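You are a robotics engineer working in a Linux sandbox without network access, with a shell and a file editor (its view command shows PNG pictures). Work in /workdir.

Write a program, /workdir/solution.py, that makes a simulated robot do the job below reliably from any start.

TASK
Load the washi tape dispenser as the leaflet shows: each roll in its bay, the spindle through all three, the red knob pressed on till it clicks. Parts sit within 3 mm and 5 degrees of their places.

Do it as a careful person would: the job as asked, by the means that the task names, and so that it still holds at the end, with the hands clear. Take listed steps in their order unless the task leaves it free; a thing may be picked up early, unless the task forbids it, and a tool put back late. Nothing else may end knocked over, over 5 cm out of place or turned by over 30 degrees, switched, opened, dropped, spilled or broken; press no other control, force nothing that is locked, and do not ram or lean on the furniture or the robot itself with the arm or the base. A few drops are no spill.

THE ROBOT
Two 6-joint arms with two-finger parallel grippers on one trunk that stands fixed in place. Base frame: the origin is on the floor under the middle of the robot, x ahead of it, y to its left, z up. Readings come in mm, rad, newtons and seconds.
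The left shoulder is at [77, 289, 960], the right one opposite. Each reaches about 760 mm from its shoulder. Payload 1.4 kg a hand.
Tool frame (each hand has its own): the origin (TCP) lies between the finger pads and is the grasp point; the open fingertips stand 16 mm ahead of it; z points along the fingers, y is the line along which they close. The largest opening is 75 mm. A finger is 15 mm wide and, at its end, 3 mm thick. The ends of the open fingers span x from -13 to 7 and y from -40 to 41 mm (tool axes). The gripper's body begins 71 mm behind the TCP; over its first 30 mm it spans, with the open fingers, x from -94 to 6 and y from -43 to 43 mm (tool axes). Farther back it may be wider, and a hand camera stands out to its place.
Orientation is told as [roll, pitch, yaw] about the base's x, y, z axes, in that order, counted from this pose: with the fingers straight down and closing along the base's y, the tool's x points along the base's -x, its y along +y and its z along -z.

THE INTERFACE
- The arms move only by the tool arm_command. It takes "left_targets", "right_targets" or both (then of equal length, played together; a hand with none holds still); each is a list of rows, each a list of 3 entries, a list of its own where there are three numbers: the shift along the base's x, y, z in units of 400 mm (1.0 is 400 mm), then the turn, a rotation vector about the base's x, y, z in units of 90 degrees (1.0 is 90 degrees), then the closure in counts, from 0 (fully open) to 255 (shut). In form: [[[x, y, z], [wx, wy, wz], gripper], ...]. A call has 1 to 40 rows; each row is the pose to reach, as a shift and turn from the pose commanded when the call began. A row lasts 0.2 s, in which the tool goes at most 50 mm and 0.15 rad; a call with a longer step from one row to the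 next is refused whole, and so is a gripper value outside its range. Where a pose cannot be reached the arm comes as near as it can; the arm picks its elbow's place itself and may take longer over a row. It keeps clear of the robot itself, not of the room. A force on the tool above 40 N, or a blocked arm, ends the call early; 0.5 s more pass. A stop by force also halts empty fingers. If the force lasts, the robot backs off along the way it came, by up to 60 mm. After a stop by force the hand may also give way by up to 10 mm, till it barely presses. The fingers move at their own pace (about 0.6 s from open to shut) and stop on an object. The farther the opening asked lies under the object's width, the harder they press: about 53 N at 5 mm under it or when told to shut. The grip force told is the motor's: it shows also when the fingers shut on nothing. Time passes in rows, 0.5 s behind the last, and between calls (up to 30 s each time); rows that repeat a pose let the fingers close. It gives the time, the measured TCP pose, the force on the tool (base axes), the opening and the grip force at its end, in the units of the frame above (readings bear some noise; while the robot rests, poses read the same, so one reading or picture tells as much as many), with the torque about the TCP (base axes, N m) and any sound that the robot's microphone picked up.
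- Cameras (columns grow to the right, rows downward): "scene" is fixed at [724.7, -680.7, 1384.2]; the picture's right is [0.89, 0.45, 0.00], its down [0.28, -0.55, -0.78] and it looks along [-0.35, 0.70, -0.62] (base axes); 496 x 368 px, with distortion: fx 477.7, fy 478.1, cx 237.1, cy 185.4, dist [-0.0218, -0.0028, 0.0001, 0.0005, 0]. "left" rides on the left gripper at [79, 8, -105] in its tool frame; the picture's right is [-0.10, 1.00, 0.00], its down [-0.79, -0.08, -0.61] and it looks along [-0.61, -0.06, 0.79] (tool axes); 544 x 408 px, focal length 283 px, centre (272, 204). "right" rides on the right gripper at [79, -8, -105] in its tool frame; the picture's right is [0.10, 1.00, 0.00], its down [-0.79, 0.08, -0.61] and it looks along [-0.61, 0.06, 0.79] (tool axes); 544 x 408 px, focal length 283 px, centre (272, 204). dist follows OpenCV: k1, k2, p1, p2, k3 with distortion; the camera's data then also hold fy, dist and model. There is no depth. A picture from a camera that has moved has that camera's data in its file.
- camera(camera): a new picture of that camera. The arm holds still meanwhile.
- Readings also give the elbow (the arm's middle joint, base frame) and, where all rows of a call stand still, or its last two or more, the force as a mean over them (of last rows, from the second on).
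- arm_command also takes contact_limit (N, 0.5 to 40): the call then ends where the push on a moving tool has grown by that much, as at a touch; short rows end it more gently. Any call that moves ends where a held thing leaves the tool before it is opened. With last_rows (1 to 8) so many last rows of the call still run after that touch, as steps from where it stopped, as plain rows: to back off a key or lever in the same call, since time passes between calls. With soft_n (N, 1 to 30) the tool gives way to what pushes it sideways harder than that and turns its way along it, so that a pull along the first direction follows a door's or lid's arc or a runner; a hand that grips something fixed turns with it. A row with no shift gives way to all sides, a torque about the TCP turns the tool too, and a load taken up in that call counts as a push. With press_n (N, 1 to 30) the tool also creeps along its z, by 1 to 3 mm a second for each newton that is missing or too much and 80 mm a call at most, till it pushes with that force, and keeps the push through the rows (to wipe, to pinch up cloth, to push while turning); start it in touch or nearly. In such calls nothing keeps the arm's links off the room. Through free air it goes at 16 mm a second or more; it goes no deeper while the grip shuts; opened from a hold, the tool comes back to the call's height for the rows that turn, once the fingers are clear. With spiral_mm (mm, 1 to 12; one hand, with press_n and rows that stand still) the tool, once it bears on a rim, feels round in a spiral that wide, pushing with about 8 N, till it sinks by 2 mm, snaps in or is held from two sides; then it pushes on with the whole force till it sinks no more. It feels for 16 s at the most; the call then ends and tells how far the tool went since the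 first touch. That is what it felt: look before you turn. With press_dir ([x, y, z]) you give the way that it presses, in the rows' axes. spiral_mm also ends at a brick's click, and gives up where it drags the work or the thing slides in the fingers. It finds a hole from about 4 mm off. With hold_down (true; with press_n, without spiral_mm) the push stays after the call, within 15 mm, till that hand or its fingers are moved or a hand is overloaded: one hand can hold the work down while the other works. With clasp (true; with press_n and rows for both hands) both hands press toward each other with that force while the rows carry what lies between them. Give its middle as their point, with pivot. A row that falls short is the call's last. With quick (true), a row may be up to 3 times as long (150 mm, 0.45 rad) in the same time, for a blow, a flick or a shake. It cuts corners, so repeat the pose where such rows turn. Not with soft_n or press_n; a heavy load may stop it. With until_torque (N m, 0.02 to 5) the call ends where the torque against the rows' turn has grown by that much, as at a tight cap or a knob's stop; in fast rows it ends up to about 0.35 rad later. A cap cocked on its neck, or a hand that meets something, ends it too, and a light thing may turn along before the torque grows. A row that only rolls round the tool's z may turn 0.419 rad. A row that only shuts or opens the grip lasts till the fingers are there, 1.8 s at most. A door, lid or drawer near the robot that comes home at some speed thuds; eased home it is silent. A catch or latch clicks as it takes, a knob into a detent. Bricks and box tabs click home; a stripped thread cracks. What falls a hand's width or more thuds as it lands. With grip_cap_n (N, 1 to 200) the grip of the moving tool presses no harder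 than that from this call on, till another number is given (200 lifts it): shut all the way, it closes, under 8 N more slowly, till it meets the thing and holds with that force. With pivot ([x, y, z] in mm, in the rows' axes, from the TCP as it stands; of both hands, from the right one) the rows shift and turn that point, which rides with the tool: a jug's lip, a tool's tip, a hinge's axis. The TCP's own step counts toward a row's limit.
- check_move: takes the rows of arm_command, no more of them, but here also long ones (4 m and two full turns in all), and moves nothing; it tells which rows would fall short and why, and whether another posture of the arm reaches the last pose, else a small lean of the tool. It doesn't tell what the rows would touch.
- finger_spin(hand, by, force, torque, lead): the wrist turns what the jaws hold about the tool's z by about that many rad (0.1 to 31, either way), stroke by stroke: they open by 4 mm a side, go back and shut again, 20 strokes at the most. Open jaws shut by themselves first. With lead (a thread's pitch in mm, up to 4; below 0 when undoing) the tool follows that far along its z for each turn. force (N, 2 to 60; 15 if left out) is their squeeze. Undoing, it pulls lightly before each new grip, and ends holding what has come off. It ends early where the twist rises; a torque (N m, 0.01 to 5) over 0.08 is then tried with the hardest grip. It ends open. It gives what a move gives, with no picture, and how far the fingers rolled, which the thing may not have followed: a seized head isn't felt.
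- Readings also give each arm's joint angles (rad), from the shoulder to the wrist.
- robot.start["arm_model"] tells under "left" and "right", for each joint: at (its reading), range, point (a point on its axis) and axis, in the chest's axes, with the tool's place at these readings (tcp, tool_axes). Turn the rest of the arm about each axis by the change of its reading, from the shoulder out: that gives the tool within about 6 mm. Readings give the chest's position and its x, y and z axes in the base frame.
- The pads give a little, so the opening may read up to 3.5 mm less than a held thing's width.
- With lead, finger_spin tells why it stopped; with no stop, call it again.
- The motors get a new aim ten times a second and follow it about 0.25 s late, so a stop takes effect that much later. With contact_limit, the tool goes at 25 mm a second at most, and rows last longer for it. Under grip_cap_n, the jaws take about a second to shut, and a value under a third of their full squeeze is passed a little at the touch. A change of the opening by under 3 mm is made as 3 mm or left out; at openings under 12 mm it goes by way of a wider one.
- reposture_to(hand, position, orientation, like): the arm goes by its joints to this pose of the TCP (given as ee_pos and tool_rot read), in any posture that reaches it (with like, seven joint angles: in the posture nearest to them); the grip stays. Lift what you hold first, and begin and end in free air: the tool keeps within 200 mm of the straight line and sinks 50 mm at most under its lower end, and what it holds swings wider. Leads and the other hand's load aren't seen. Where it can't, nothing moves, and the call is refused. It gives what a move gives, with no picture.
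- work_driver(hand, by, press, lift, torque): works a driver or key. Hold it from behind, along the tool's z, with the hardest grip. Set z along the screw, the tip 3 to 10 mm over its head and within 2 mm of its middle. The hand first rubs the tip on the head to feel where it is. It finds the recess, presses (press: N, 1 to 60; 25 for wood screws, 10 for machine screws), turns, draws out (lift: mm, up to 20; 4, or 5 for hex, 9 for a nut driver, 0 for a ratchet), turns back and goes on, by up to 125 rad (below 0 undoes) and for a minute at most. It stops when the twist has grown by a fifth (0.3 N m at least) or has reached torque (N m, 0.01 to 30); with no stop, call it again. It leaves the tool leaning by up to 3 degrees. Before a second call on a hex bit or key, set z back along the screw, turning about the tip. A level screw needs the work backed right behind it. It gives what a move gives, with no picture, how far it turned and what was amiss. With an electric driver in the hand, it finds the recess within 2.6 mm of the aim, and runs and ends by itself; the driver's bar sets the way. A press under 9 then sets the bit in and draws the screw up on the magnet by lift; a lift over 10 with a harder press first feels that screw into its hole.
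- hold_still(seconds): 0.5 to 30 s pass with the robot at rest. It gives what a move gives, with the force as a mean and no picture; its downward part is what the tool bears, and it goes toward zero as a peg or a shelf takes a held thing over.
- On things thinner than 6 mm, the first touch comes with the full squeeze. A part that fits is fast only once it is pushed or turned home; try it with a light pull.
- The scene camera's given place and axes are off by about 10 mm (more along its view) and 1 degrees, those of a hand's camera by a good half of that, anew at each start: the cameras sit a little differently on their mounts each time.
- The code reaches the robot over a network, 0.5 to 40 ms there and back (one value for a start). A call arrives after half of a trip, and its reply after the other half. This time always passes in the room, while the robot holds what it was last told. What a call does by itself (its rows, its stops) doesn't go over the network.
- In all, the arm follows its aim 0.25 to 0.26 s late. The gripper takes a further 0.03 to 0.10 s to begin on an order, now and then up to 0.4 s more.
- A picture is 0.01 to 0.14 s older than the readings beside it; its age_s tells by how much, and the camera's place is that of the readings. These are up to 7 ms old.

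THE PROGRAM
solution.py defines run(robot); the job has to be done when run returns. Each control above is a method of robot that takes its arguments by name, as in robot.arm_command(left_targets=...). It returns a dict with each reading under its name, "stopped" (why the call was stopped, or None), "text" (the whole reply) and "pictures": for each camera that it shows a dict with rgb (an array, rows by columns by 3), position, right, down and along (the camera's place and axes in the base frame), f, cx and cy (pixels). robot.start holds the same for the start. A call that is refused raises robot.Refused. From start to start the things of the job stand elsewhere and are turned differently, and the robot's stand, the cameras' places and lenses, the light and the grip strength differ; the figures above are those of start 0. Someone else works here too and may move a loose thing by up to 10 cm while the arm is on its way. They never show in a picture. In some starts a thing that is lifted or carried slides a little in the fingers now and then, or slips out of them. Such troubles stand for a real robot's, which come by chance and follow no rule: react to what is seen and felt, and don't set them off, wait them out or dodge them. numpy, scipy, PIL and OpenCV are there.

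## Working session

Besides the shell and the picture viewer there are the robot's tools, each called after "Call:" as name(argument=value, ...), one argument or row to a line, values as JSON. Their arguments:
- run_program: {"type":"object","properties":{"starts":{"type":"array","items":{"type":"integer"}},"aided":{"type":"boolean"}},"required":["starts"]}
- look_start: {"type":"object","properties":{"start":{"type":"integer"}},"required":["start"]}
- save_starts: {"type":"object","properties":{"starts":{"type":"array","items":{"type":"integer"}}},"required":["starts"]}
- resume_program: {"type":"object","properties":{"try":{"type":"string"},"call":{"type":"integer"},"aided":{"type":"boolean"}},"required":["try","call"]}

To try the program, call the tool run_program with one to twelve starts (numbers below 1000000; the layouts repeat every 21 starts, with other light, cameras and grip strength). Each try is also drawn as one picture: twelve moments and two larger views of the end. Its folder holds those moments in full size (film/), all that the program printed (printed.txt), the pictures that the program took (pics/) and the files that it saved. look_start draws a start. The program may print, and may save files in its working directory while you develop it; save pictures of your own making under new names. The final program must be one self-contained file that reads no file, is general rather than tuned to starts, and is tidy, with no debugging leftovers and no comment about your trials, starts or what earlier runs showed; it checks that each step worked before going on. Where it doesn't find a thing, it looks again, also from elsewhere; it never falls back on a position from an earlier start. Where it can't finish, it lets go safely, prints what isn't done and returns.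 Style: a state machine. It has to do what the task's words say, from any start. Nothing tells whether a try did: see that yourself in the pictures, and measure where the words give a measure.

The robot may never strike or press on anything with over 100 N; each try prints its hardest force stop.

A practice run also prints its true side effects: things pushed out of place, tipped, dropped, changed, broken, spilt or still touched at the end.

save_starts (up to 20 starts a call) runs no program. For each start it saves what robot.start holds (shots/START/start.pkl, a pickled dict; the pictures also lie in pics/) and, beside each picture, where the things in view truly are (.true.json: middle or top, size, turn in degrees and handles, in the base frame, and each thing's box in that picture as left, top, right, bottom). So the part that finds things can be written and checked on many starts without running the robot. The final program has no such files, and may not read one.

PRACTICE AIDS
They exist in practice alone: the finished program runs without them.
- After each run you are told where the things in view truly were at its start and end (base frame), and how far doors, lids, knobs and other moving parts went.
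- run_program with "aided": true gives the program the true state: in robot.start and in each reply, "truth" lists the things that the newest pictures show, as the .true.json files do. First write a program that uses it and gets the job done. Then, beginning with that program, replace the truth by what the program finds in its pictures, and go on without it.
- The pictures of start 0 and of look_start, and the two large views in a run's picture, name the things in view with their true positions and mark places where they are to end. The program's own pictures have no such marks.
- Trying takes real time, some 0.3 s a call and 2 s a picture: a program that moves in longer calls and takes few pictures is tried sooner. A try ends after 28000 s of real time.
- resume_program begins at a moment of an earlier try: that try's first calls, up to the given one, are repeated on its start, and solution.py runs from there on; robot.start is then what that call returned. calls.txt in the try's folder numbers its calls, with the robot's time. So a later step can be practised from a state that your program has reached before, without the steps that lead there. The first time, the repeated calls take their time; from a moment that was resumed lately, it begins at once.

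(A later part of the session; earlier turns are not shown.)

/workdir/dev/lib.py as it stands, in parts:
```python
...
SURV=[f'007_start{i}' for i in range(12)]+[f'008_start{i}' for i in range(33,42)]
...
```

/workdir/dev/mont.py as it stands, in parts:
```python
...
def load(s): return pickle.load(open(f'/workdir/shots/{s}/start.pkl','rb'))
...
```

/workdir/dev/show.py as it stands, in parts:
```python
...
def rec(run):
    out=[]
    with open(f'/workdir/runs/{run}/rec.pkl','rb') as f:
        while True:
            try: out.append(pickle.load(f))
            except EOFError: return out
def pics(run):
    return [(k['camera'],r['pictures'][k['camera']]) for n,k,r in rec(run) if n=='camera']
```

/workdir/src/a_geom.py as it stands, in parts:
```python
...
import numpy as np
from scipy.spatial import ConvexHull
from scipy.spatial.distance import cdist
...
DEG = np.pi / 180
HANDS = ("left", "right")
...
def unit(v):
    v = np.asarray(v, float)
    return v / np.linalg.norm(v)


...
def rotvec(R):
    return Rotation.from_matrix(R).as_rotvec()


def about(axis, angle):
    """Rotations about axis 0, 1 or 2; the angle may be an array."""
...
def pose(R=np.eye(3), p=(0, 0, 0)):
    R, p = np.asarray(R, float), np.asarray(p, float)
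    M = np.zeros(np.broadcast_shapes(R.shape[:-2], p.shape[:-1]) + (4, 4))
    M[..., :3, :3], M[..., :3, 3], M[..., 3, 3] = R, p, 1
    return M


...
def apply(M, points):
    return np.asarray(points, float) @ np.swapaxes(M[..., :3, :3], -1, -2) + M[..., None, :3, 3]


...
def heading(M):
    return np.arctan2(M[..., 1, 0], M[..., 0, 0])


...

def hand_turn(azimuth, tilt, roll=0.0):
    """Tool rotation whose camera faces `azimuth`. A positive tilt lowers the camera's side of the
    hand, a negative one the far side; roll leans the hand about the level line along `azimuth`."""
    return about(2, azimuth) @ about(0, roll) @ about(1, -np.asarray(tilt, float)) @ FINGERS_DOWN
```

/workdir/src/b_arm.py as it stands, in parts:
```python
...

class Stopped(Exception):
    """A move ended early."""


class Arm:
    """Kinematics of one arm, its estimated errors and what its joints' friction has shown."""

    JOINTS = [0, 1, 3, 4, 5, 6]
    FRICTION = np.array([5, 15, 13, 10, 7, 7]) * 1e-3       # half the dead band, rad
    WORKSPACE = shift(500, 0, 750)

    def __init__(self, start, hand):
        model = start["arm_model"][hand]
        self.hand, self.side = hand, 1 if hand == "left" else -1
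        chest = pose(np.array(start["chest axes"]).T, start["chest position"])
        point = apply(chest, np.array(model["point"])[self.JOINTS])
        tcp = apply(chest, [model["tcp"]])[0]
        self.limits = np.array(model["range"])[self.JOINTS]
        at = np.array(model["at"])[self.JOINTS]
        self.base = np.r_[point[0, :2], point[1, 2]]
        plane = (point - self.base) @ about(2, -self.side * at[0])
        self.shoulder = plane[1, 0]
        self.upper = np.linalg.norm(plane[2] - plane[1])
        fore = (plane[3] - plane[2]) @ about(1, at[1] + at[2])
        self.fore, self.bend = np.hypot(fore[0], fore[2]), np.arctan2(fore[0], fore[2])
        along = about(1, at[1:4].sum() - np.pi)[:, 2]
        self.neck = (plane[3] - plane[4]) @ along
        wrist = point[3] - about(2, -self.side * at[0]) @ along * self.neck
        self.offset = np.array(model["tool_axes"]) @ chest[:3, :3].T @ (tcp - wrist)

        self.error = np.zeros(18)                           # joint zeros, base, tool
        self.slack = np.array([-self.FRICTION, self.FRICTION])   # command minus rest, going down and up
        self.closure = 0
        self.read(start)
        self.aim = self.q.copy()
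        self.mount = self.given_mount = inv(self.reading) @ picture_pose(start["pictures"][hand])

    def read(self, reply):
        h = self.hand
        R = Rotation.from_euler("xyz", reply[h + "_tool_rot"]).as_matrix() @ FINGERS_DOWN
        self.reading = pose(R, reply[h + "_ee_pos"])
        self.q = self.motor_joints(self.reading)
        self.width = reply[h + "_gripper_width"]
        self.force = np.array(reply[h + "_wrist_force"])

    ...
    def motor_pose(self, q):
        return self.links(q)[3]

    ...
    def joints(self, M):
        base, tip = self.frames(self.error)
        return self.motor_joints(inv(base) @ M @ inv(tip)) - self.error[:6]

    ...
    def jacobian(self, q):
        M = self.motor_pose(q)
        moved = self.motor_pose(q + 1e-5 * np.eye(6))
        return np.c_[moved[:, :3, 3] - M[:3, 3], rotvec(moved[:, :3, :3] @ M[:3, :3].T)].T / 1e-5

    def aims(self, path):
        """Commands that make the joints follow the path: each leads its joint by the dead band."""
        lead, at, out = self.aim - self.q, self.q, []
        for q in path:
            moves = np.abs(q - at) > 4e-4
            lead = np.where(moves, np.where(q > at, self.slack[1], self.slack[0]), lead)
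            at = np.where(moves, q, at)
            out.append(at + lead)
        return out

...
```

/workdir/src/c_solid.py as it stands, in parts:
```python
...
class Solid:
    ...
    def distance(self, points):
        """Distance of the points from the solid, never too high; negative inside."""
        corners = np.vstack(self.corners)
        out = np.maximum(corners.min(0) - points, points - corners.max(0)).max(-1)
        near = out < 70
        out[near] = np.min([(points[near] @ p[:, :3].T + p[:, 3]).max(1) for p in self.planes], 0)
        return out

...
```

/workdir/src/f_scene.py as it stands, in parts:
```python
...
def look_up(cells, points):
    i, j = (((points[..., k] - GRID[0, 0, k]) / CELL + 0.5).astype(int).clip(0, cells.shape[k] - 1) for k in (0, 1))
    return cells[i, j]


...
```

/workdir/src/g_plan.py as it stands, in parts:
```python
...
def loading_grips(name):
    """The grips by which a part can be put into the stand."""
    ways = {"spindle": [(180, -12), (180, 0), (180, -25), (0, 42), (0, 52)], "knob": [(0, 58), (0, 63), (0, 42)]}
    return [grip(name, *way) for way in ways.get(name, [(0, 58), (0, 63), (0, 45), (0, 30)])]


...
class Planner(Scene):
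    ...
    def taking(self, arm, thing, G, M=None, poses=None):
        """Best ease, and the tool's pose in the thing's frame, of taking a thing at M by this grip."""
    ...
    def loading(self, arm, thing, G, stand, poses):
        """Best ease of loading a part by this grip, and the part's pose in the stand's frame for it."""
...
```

View /workdir/v/a.png

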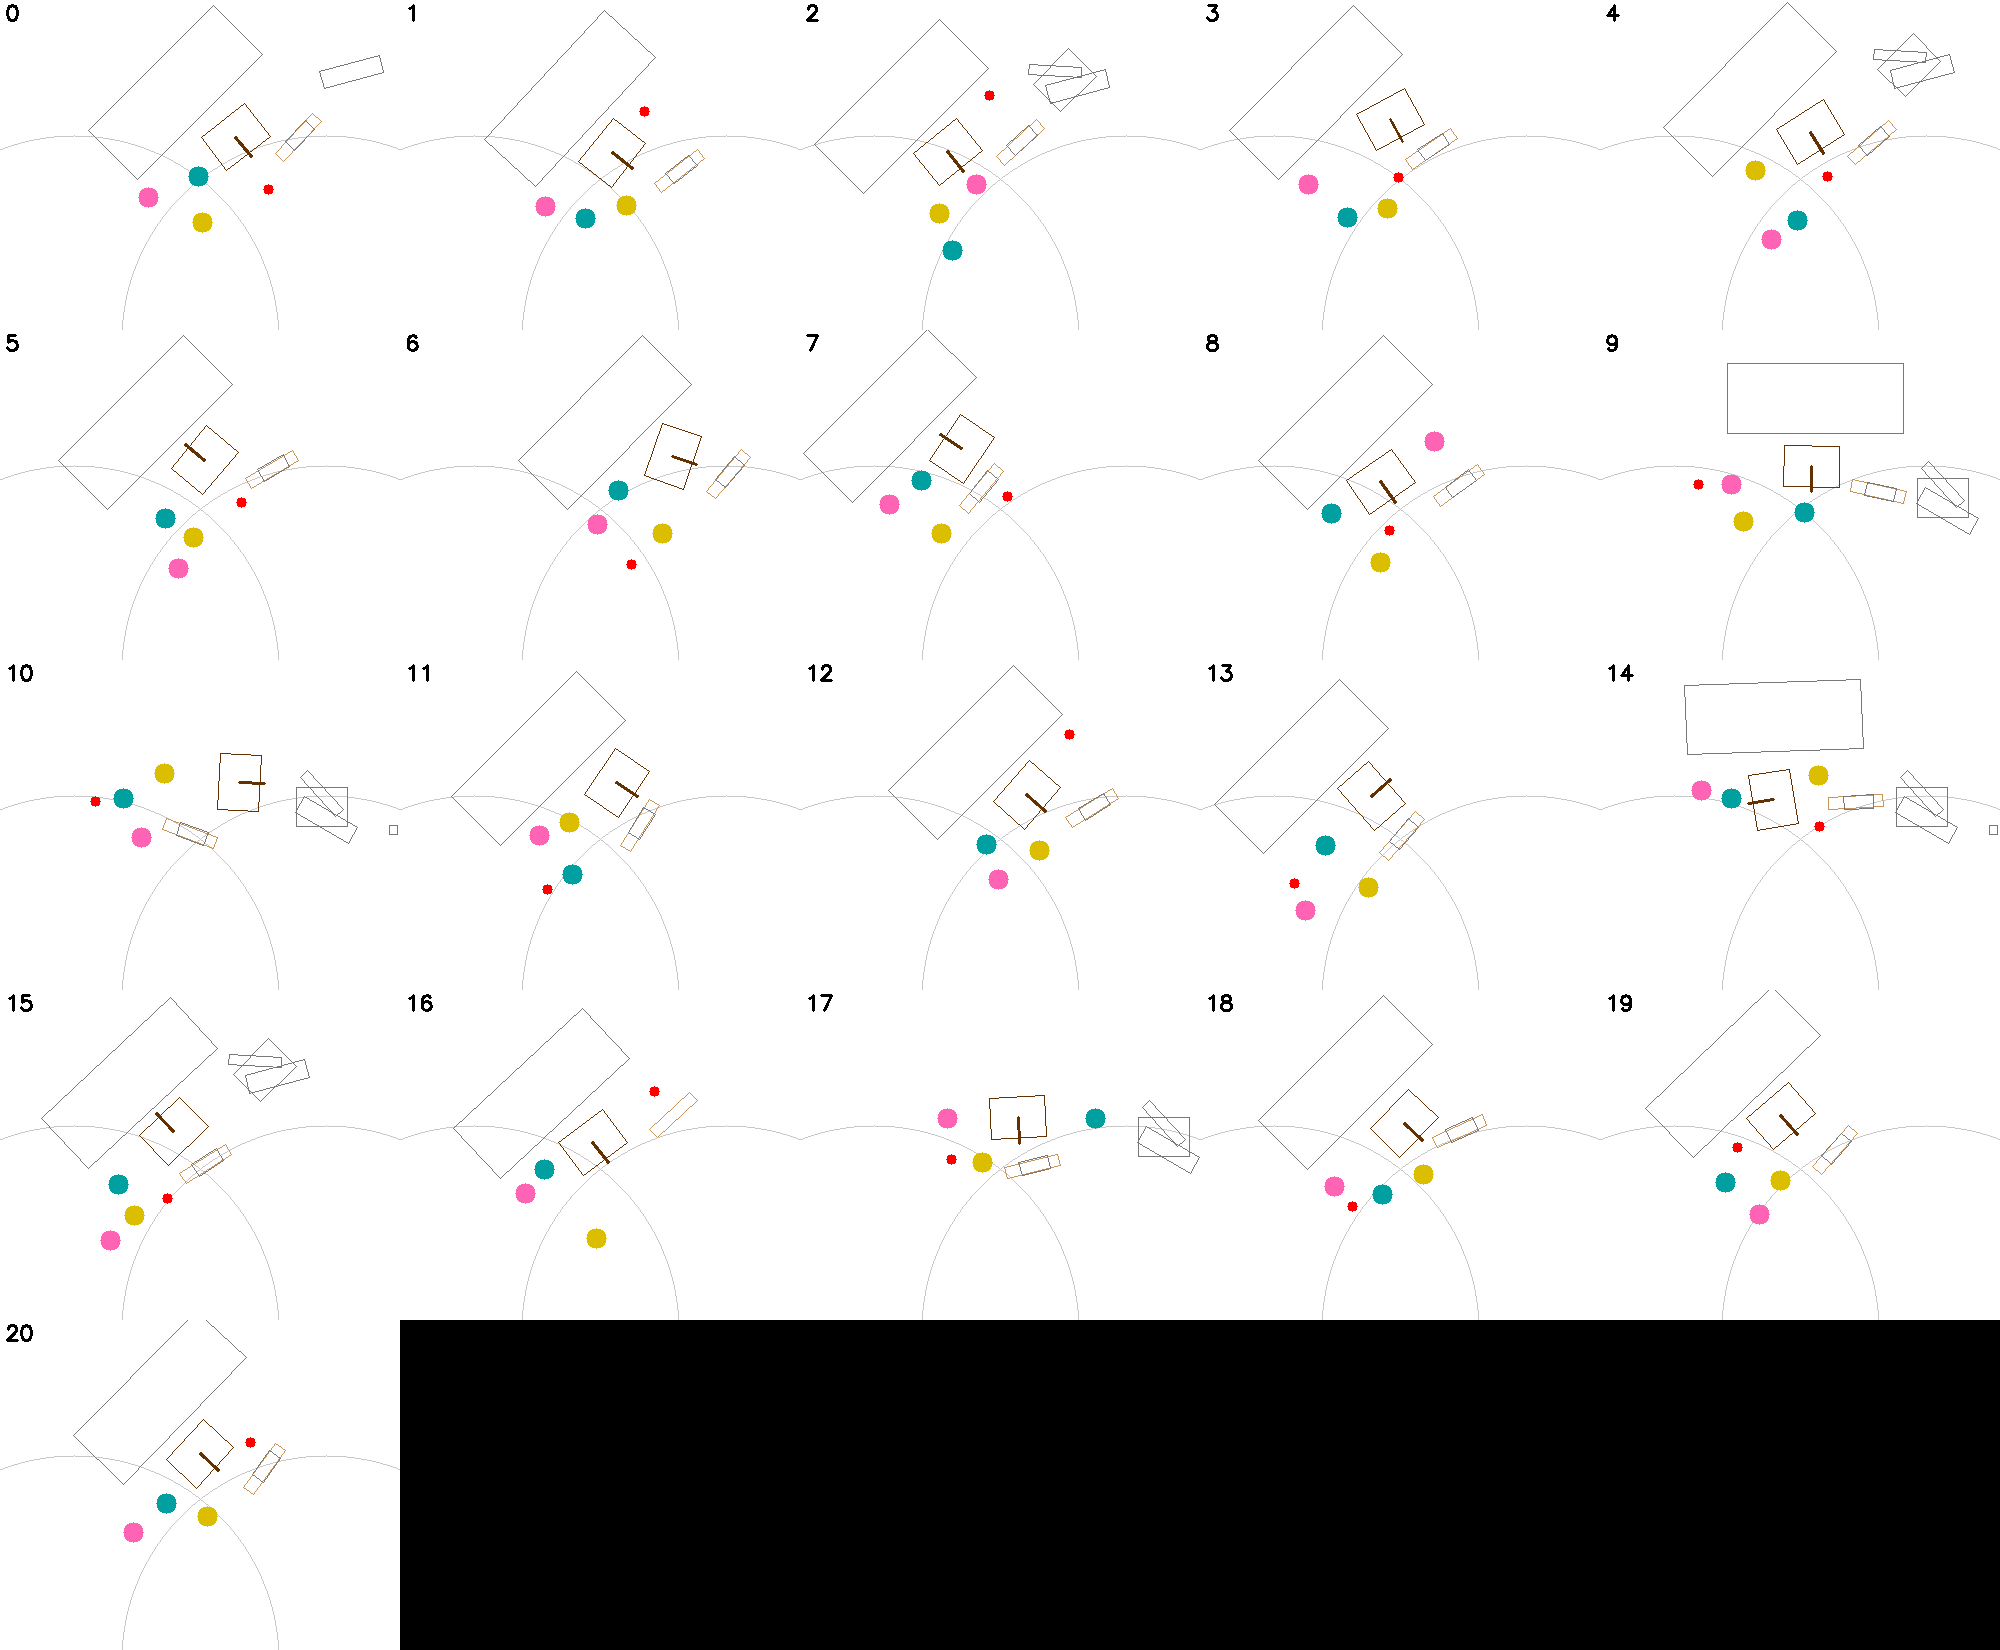

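```bash
cd /workdir; python - <<'E'
import re
s=open('src/b_arm.py').read()
i=s.index('    def aims(self, path):')
s=s[:i]+'''    def strain(self, q, push):
        """How far the commands have to lead the joints for the hand to push with this force."""
        if not push.any():
            return np.zeros(6)
        torque = np.cross(self.motor_pose(q)[:3, :3] @ self.push_point, push)
        return np.r_[push, torque] @ self.jacobian(q) / self.STIFFNESS

    def timed(self, path):
        """The path from the present posture on, and the length up to each of its points in mm."""
        path = np.vstack([self.q, path])
        steps = np.maximum(np.linalg.norm(np.diff(self.motor_pose(path)[:, :3, 3], axis=0), axis=1),
                           170 * np.abs(np.diff(path, axis=0)).max(1))
        return path, np.r_[0, np.cumsum(steps + 1e-6)]

    def aims(self, path, push):
        """Commands that make the joints follow the path. Each leads its joint by the dead band, and the
        last lies in the middle of the band, where the joint stops creeping. Also tells how each last moved."""
        at, way, out = self.q, np.zeros(6), []
        for q, force in zip(path, np.linspace(self.push, push, len(path) + 1)[1:]):
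            moves = np.abs(q - at) > 5e-4
            way, at = np.where(moves, np.sign(q - at), way), np.where(moves, q, at)
            rest = at + self.bias + self.strain(at, force)
            out.append(rest + way * self.friction)
        self.push = push
        return out + [out[-1]] * 2 + [rest], way

    def learn(self, goal, way, far):
        """Note how far behind their goal the joints came to rest."""
        miss = (goal - self.q).clip(-0.02, 0.02) * np.abs(way)
        self.bias += miss * (0.6 if far else 0.35)
        self.friction = (self.friction + way * miss * (0.1 if far else 0.3)).clip(0.5 * self.FRICTION, 1.6 * self.FRICTION)


class Body:
    """Moves the arms by their joints."""

    def __init__(self, robot):
        self.robot = robot
        self.arms = self.left, self.right = [Arm(robot.start, h) for h in HANDS]
        self.heard = ""

    def other(self, arm):
        return self.right if arm is self.left else self.left

    def send(self, aims, **options):
        """Play joint commands, given for one arm or both."""
        aims = {arm: np.array([arm.aim, *a]) for arm, a in aims.items()}
        steps = np.max([[max(d / 45, w / 0.135) for d, w in map(gap, M[:-1], M[1:])]
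                        for M in (arm.motor_pose(a) for arm, a in aims.items())], 0)
        times = np.concatenate([i + np.arange(1, n + 1) / n for i, n in enumerate(steps.astype(int) + 1)])
        for first in range(0, len(times), 40):
            rows, ends = {}, {}
            for arm, a in aims.items():
                q = between(times[first:first + 40], np.arange(len(a)), a)
                M, now = arm.motor_pose(q), arm.motor_pose(arm.aim)
                shifts, turns = (M[:, :3, 3] - now[:3, 3]) / 400, rotvec(M[:, :3, :3] @ now[:3, :3].T) / (np.pi / 2)
                rows[arm.hand + "_targets"] = [[s, w, arm.closure] for s, w in zip(shifts.tolist(), turns.tolist())]
                ends[arm] = q[-1]
            reply = self.robot.arm_command(**rows, **options)
            self.heard += reply["text"]
            for arm in self.arms:
                arm.read(reply)
            for arm, q in ends.items():
                arm.aim = arm.q + arm.bias if reply["stopped"] else q
            if reply["stopped"]:
                raise Stopped(reply["stopped"])

    def follow(self, paths, speed, pushes=None, rows=1, free=True):
        """Take one arm or both along paths of joint angles, at this mean speed in mm/s. The force
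        that a hand pushes with changes evenly to its new value. Only free moves are learnt from."""
        timed = {arm: arm.timed(path) for arm, path in paths.items()}
        rows = max(rows, int(max(length[-1] for _, length in timed.values()) / speed / ROW) + 1)
        t = np.arange(1, rows + 1) / rows
        share = t - 0.1 * np.sin(2 * np.pi * t)
        plans = {arm: arm.aims(between(share * length[-1], length, path), (pushes or {}).get(arm, arm.push))
                 for arm, (path, length) in timed.items()}
        self.send({arm: aims for arm, (aims, _) in plans.items()})
        for arm, (path, length) in timed.items():
            #D LOG.append(('follow',arm.hand,path[0],path[-1],arm.q,plans[arm][1],arm.bias.copy(),arm.friction.copy(),length[-1],speed,free,arm.push))
            if free:
                arm.learn(path[-1], plans[arm][1], length[-1] > 15)

    def set_fingers(self, arm, width, **options):
        arm.closure = int(round(255 * (1 - np.clip(width, 0, 75) / 75)))
        self.send({arm: [arm.aim] * 2}, **options)
'''
s=s.replace('''    FRICTION = np.array([5, 15, 13, 10, 7, 7]) * 1e-3       # half the dead band, rad
''','''    FRICTION = np.array([3.5, 12.5, 10.5, 10, 6, 5]) * 1e-3     # half the dead band, rad
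    STIFFNESS = np.array([80, 80, 80, 10, 10, 10]) * 1e3        # N mm/rad
''')
s=s.replace('''        self.slack = np.array([-self.FRICTION, self.FRICTION])   # command minus rest, going down and up
''','''        self.friction, self.bias = self.FRICTION, np.zeros(6)   # half width and middle of the dead band
        self.push, self.push_point = np.zeros(3), np.zeros(3)   # force in the base's axes, at a point of the tool
''')
s=s.replace('''class Stopped(Exception):''','''ROW = 0.2                                   # seconds


class Stopped(Exception):''')
open('src/b_arm.py','w').write(s)
s=open('src/a_geom.py').read()
s=s.replace('''def hand_turn(''','''def between(at, marks, rows):
    """Rows of numbers, interpolated."""
    return np.array([np.interp(at, marks, column) for column in np.transpose(rows)]).T


def spun(M, y):
    """The pose turned about its x till its y lies as near as it can to this direction."""
    z = unit(np.cross(M[:3, 0], y))
    return pose(np.c_[M[:3, 0], np.cross(z, M[:3, 0]), z], M[:3, 3])


def hand_turn(''')
s=s.replace("from scipy.spatial import ConvexHull","from scipy.sparse.csgraph import dijkstra\nfrom scipy.spatial import ConvexHull")
open('src/a_geom.py','w').write(s)
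E
cat runs/007_start0/calls.txt | head; cd dev; python - <<'E'
from show import *
R=rec('007_start0')
print(R[1][2]['text']); print(R[1][2].keys()); print(R[0][2]['truth'])
E
```

```text
1 2.2 s arm_command
2 2.9 s arm_command
3 2.9 s camera
4 3.0 s camera
5 5.1 s arm_command
6 5.8 s arm_command
7 5.9 s camera
8 5.9 s camera
9 8.0 s arm_command
10 8.8 s arm_command
t: 2.2
left_ee_pos: [300.2, 131.4, 1011.4]
left_tool_rot: [0.005, 0.0, -0.14]
left_wrist_force: [0.1, -0.1, -1.1]
left_wrist_torque: [-0.02, -0.02, 0.03]
left_gripper_width: 75.0
left_finger_force: 0.0
left_joint angles: [0.555, 0.244, 0.0, 1.424, 1.473, 1.576, 0.415]
left_elbow: [130.9, 255.9, 1215.9]
right_ee_pos: [299.9, -130.7, 1011.3]
right_tool_rot: [-0.002, -0.002, 0.138]
right_wrist_force: [1.7, 0.3, 0.3]
right_wrist_torque: [0.05, -0.03, 0.03]
right_gripper_width: 75.0
right_finger_force: 0.0
right_joint angles: [0.555, 0.243, 0.0, 1.426, 1.471, 1.573, 0.417]
right_elbow: [130.9, -256.0, 1215.7]
left joints allow a turn about the tool's z of: [2.618, -1.571]
right joints allow a turn about the tool's z of: [1.571, -2.618]
chest position: [-0.1, -0.1, 959.9]
chest axes: [[1.0, 0.0, 0.0], [0.0, 1.0, 0.0], [0.0, 0.0, 1.0]]
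dict_keys(['stopped', 'text', 't', 'left_ee_pos', 'left_tool_rot', 'left_wrist_force', 'left_wrist_torque', 'left_gripper_width', 'left_finger_force', 'left_joint angles', 'left_elbow', 'right_ee_pos', 'right_tool_rot', 'right_wrist_force', 'right_wrist_torque', 'right_gripper_width', 'right_finger_force', 'right_joint angles', 'right_elbow', "left joints allow a turn about the tool's z of", "right joints allow a turn about the tool's z of", 'chest position', 'chest axes', 'truth', 'pictures'])
[{'name': 'dispenser stand', 'centre': [545.0, -85.0, 772.0], 'size': [132.0, 98.0, 64.0], 'yaw': -52.0, 'tilt': 0, 'foot_top_z': [740.0, 804.0]}, {'name': 'teal washi roll', 'centre': [451.0, 3.0, 750.0], 'size': [48.0, 48.0, 21.0], 'yaw': -26.0, 'tilt': 0, 'foot_top_z': [740.0, 761.0]}, {'name': 'pink washi roll', 'centre': [401.0, 122.0, 748.0], 'size': [48.0, 48.0, 16.0], 'yaw': 96.0, 'tilt': 0, 'foot_top_z': [740.0, 756.0]}, {'name': 'yellow washi roll', 'centre': [342.0, -7.0, 753.0], 'size': [48.0, 48.0, 26.0], 'yaw': 59.0, 'tilt': 0, 'foot_top_z': [740.0, 766.0]}, {'name': 'spindle', 'centre': [544.0, -234.0, 764.0], 'size': [28.0, 28.0, 130.0], 'yaw': -43.0, 'tilt': 90, 'foot_top_z': [750.0, 778.0]}, {'name': 'red end knob', 'centre': [421.0, -163.0, 749.0], 'size': [28.0, 28.0, 18.0], 'yaw': 37.0, 'tilt': 0, 'foot_top_z': [740.0, 758.0]}, {'name': 'spindle rest', 'centre': [549.0, -238.0, 752.0], 'size': [70.0, 32.0, 24.0], 'yaw': -43.0, 'tilt': 0, 'foot_top_z': [740.0, 764.0]}, {'name': 'dispenser leaflet', 'centre': [652.0, 58.0, 880.0], 'size': [420.0, 165.0, 279.0], 'yaw': -45.0, 'tilt': 0, 'foot_top_z': [740.0, 1019.0]}, {'name': 'red-wheeled roller', 'centre': [700.0, -361.0, 767.0], 'size': [44.0, 44.0, 147.0], 'yaw': 105.0, 'tilt': 90, 'foot_top_z': [745.0, 789.0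]}]
```

```bash
cd /workdir/dev; export OMP_NUM_THREADS=1 OPENBLAS_NUM_THREADS=1; cat > t2.py <<'E'
def survey_poses(arm):
    s=arm.side
    return [pose(hand_turn(-s*az*DEG,t*DEG),[x,s*y,z]) for az,t,x,y,z in[(8,0,300,130,1010),(8,24,350,140,1030),(8,46,340,150,1050)]]
E
cat >> lib.py <<'E'
def worlds():
    K={**pickle.load(open('/workdir/dev/v5_0.pkl','rb')),**pickle.load(open('/workdir/dev/v5_1.pkl','rb'))};out={}
    for run in SURV:
        E,V,tr=K[run];T=E.things
        for n in T:
            if T[n].origin is None: E.lay(T[n],tr[n],3,.1)
        sp=E.pose(T['spindle']);E.rest=pose(about(2,heading(sp)),[*apply(sp,[[50.5,0,0]])[0,:2],E.table])
        out[int(run[9:])%21]=E
    return out
E
cat > p2.py <<'E'
from lib import *
W=worlds();ims=[]
X,Y=np.mgrid[320:640:20,-220:240:20]
for k in range(21):
    E=W[k];T=E.things;L,R=E.arms;t0=time.time();row=[]
    loose={T[n]:None for n in T if n not in('stand',)}
    good=[G for G in loading_grips('spindle') if E.taking(R,T['spindle'],G,poses={**loose,E.stand:None})[0]>FAIR] or loading_grips('spindle')
    im=np.full((len(X)*12,X.shape[1]*12,3),255,np.uint8);s=''
    for h in (-100,-90,-80,-70,-60,-50):
        S=pose(about(2,h*DEG),np.c_[X.ravel(),Y.ravel(),np.full(X.size,E.table)])
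        foot=apply(S,[(x,y,10) for x in(-66,-33,0,33,66) for y in(-49,-25,0,25,49)])
        ok=(look_up(E.inland,foot).min(1)>8)
        E.x[E.TABLE]-=0
        up=foot+[0,0,10]
        fixed=E.distance(up,{**loose,E.stand:None,T['spindle']:E.pose(T['spindle'])}).min(1)>8
        free=E.distance(foot+[0,0,3],{E.stand:None}).min(1)>8
        S2=S[ok&fixed];e=np.full(len(S),-9.)
        if len(S2):
            e[ok&fixed]=np.minimum(np.max([E.loading(R,T['spindle'],G,S2,loose)[0] for G in good],0),np.max([E.loading(L,T['knob'],G,S2,loose)[0] for G in loading_grips('knob')[:2]],0))
        s+=f' {h}: {(e>GOOD).sum():2d}/{((e>GOOD)&free).sum():2d}'
    print(k,len(good),s,round(time.time()-t0,1))
E
python p2.py
```

```text
0 2  -100:  0/ 0 -90:  0/ 0 -80: 19/ 0 -70: 35/ 3 -60: 64/ 5 -50: 70/ 1 1.2
1 3  -100:  0/ 0 -90:  0/ 0 -80:  5/ 1 -70: 16/ 1 -60: 39/ 9 -50: 53/13 1.4
2 2  -100:  0/ 0 -90:  0/ 0 -80:  5/ 0 -70: 34/ 0 -60: 63/ 7 -50: 70/ 9 0.8
3 3  -100:  0/ 0 -90:  0/ 0 -80:  0/ 0 -70:  6/ 0 -60: 24/ 8 -50: 37/ 7 0.6
4 3  -100:  0/ 0 -90:  3/ 0 -80: 17/ 0 -70: 38/ 0 -60: 66/ 9 -50: 70/ 1 1.2
5 3  -100:  0/ 0 -90:  0/ 0 -80: 19/ 0 -70: 34/ 0 -60: 64/ 7 -50: 71/ 3 1.3
6 2  -100:  0/ 0 -90:  6/ 0 -80: 20/ 1 -70: 40/ 4 -60: 65/ 7 -50: 74/ 1 1.2
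7 2  -100:  0/ 0 -90:  0/ 0 -80:  0/ 0 -70: 16/ 0 -60: 32/ 0 -50: 34/ 0 0.5
8 3  -100:  0/ 0 -90:  0/ 0 -80:  9/ 0 -70: 31/ 3 -60: 55/12 -50: 65/10 1.2
9 5  -100: 25/ 1 -90: 93/18 -80: 85/15 -70: 81/13 -60: 53/ 2 -50: 36/ 0 2.1
10 2  -100:  0/ 0 -90:  9/ 0 -80: 52/ 0 -70: 24/ 0 -60:  5/ 0 -50:  0/ 0 0.8
11 3  -100:  0/ 0 -90:  0/ 0 -80:  7/ 0 -70: 18/ 0 -60: 41/ 0 -50: 51/ 0 0.9
12 3  -100:  0/ 0 -90:  0/ 0 -80: 12/ 0 -70: 23/ 0 -60: 50/ 4 -50: 64/ 3 1.2
13 3  -100:  0/ 0 -90:  0/ 0 -80:  1/ 0 -70: 18/ 0 -60: 43/ 3 -50: 49/ 1 0.9
14 5  -100:  6/ 3 -90: 35/ 4 -80: 63/ 5 -70: 54/ 3 -60: 30/ 3 -50: 20/ 3 1.1
15 4  -100:  0/ 0 -90:  0/ 0 -80:  7/ 0 -70: 18/ 0 -60: 37/ 4 -50: 43/ 2 0.8
16 1  -100:  0/ 0 -90:  0/ 0 -80:  8/ 8 -70: 28/20 -60: 61/37 -50: 74/38 0.6
17 5  -100: 42/13 -90: 52/22 -80: 50/17 -70: 43/11 -60: 27/ 2 -50: 13/ 0 1.3
18 3  -100:  0/ 0 -90:  0/ 0 -80: 15/ 0 -70: 28/ 0 -60: 53/ 7 -50: 67/ 6 1.0
19 3  -100:  0/ 0 -90:  0/ 0 -80:  8/ 0 -70: 24/ 3 -60: 49/ 9 -50: 53/ 2 0.9
20 2  -100:  0/ 0 -90:  0/ 0 -80:  8/ 0 -70: 25/ 2 -60: 55/ 6 -50: 65/ 3 0.9
```

```bash
cd /workdir; df -h . | tail -1; du -sh runs/007_start0 runs; ls runs/007_start0 runs/007_start0/pics; free -g | head -2; rm dev/v2.pkl dev/v3.pkl dev/c2_*.pkl; cd dev; python - <<'E'
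from show import *
R=pics('007_start0')
a=np.array(Image.open('/workdir/runs/007_start0/pics/'+sorted(__import__('os').listdir('/workdir/runs/007_start0/pics'))[-1]).convert('RGB'))
print([np.abs(a.astype(int)-p['rgb']).max() for c,p in R], R[0][1].keys())
E
```

```text
/dev/vda        252G  2.7G   79G   4% /
13M	runs/007_start0
432M	runs
runs/007_start0:
calls.txt
film
film.png
pics
printed.txt
rec.pkl
solution.py

runs/007_start0/pics:
000_left.json
000_left.png
000_right.json
000_right.png
000_scene.json
000_scene.png
003_left.json
003_left.png
004_right.json
004_right.png
008_left.json
008_left.png
009_right.json
009_right.png
012_left.json
012_left.png
013_right.json
013_right.png
               total        used        free      shared  buff/cache   available
Mem:               3           0           3           0           0           3
[np.int64(236), np.int64(220), np.int64(255), np.int64(210), np.int64(255), np.int64(0)] dict_keys(['position', 'right', 'down', 'along', 'f', 'cx', 'cy', 'age_s', 'rgb'])
```

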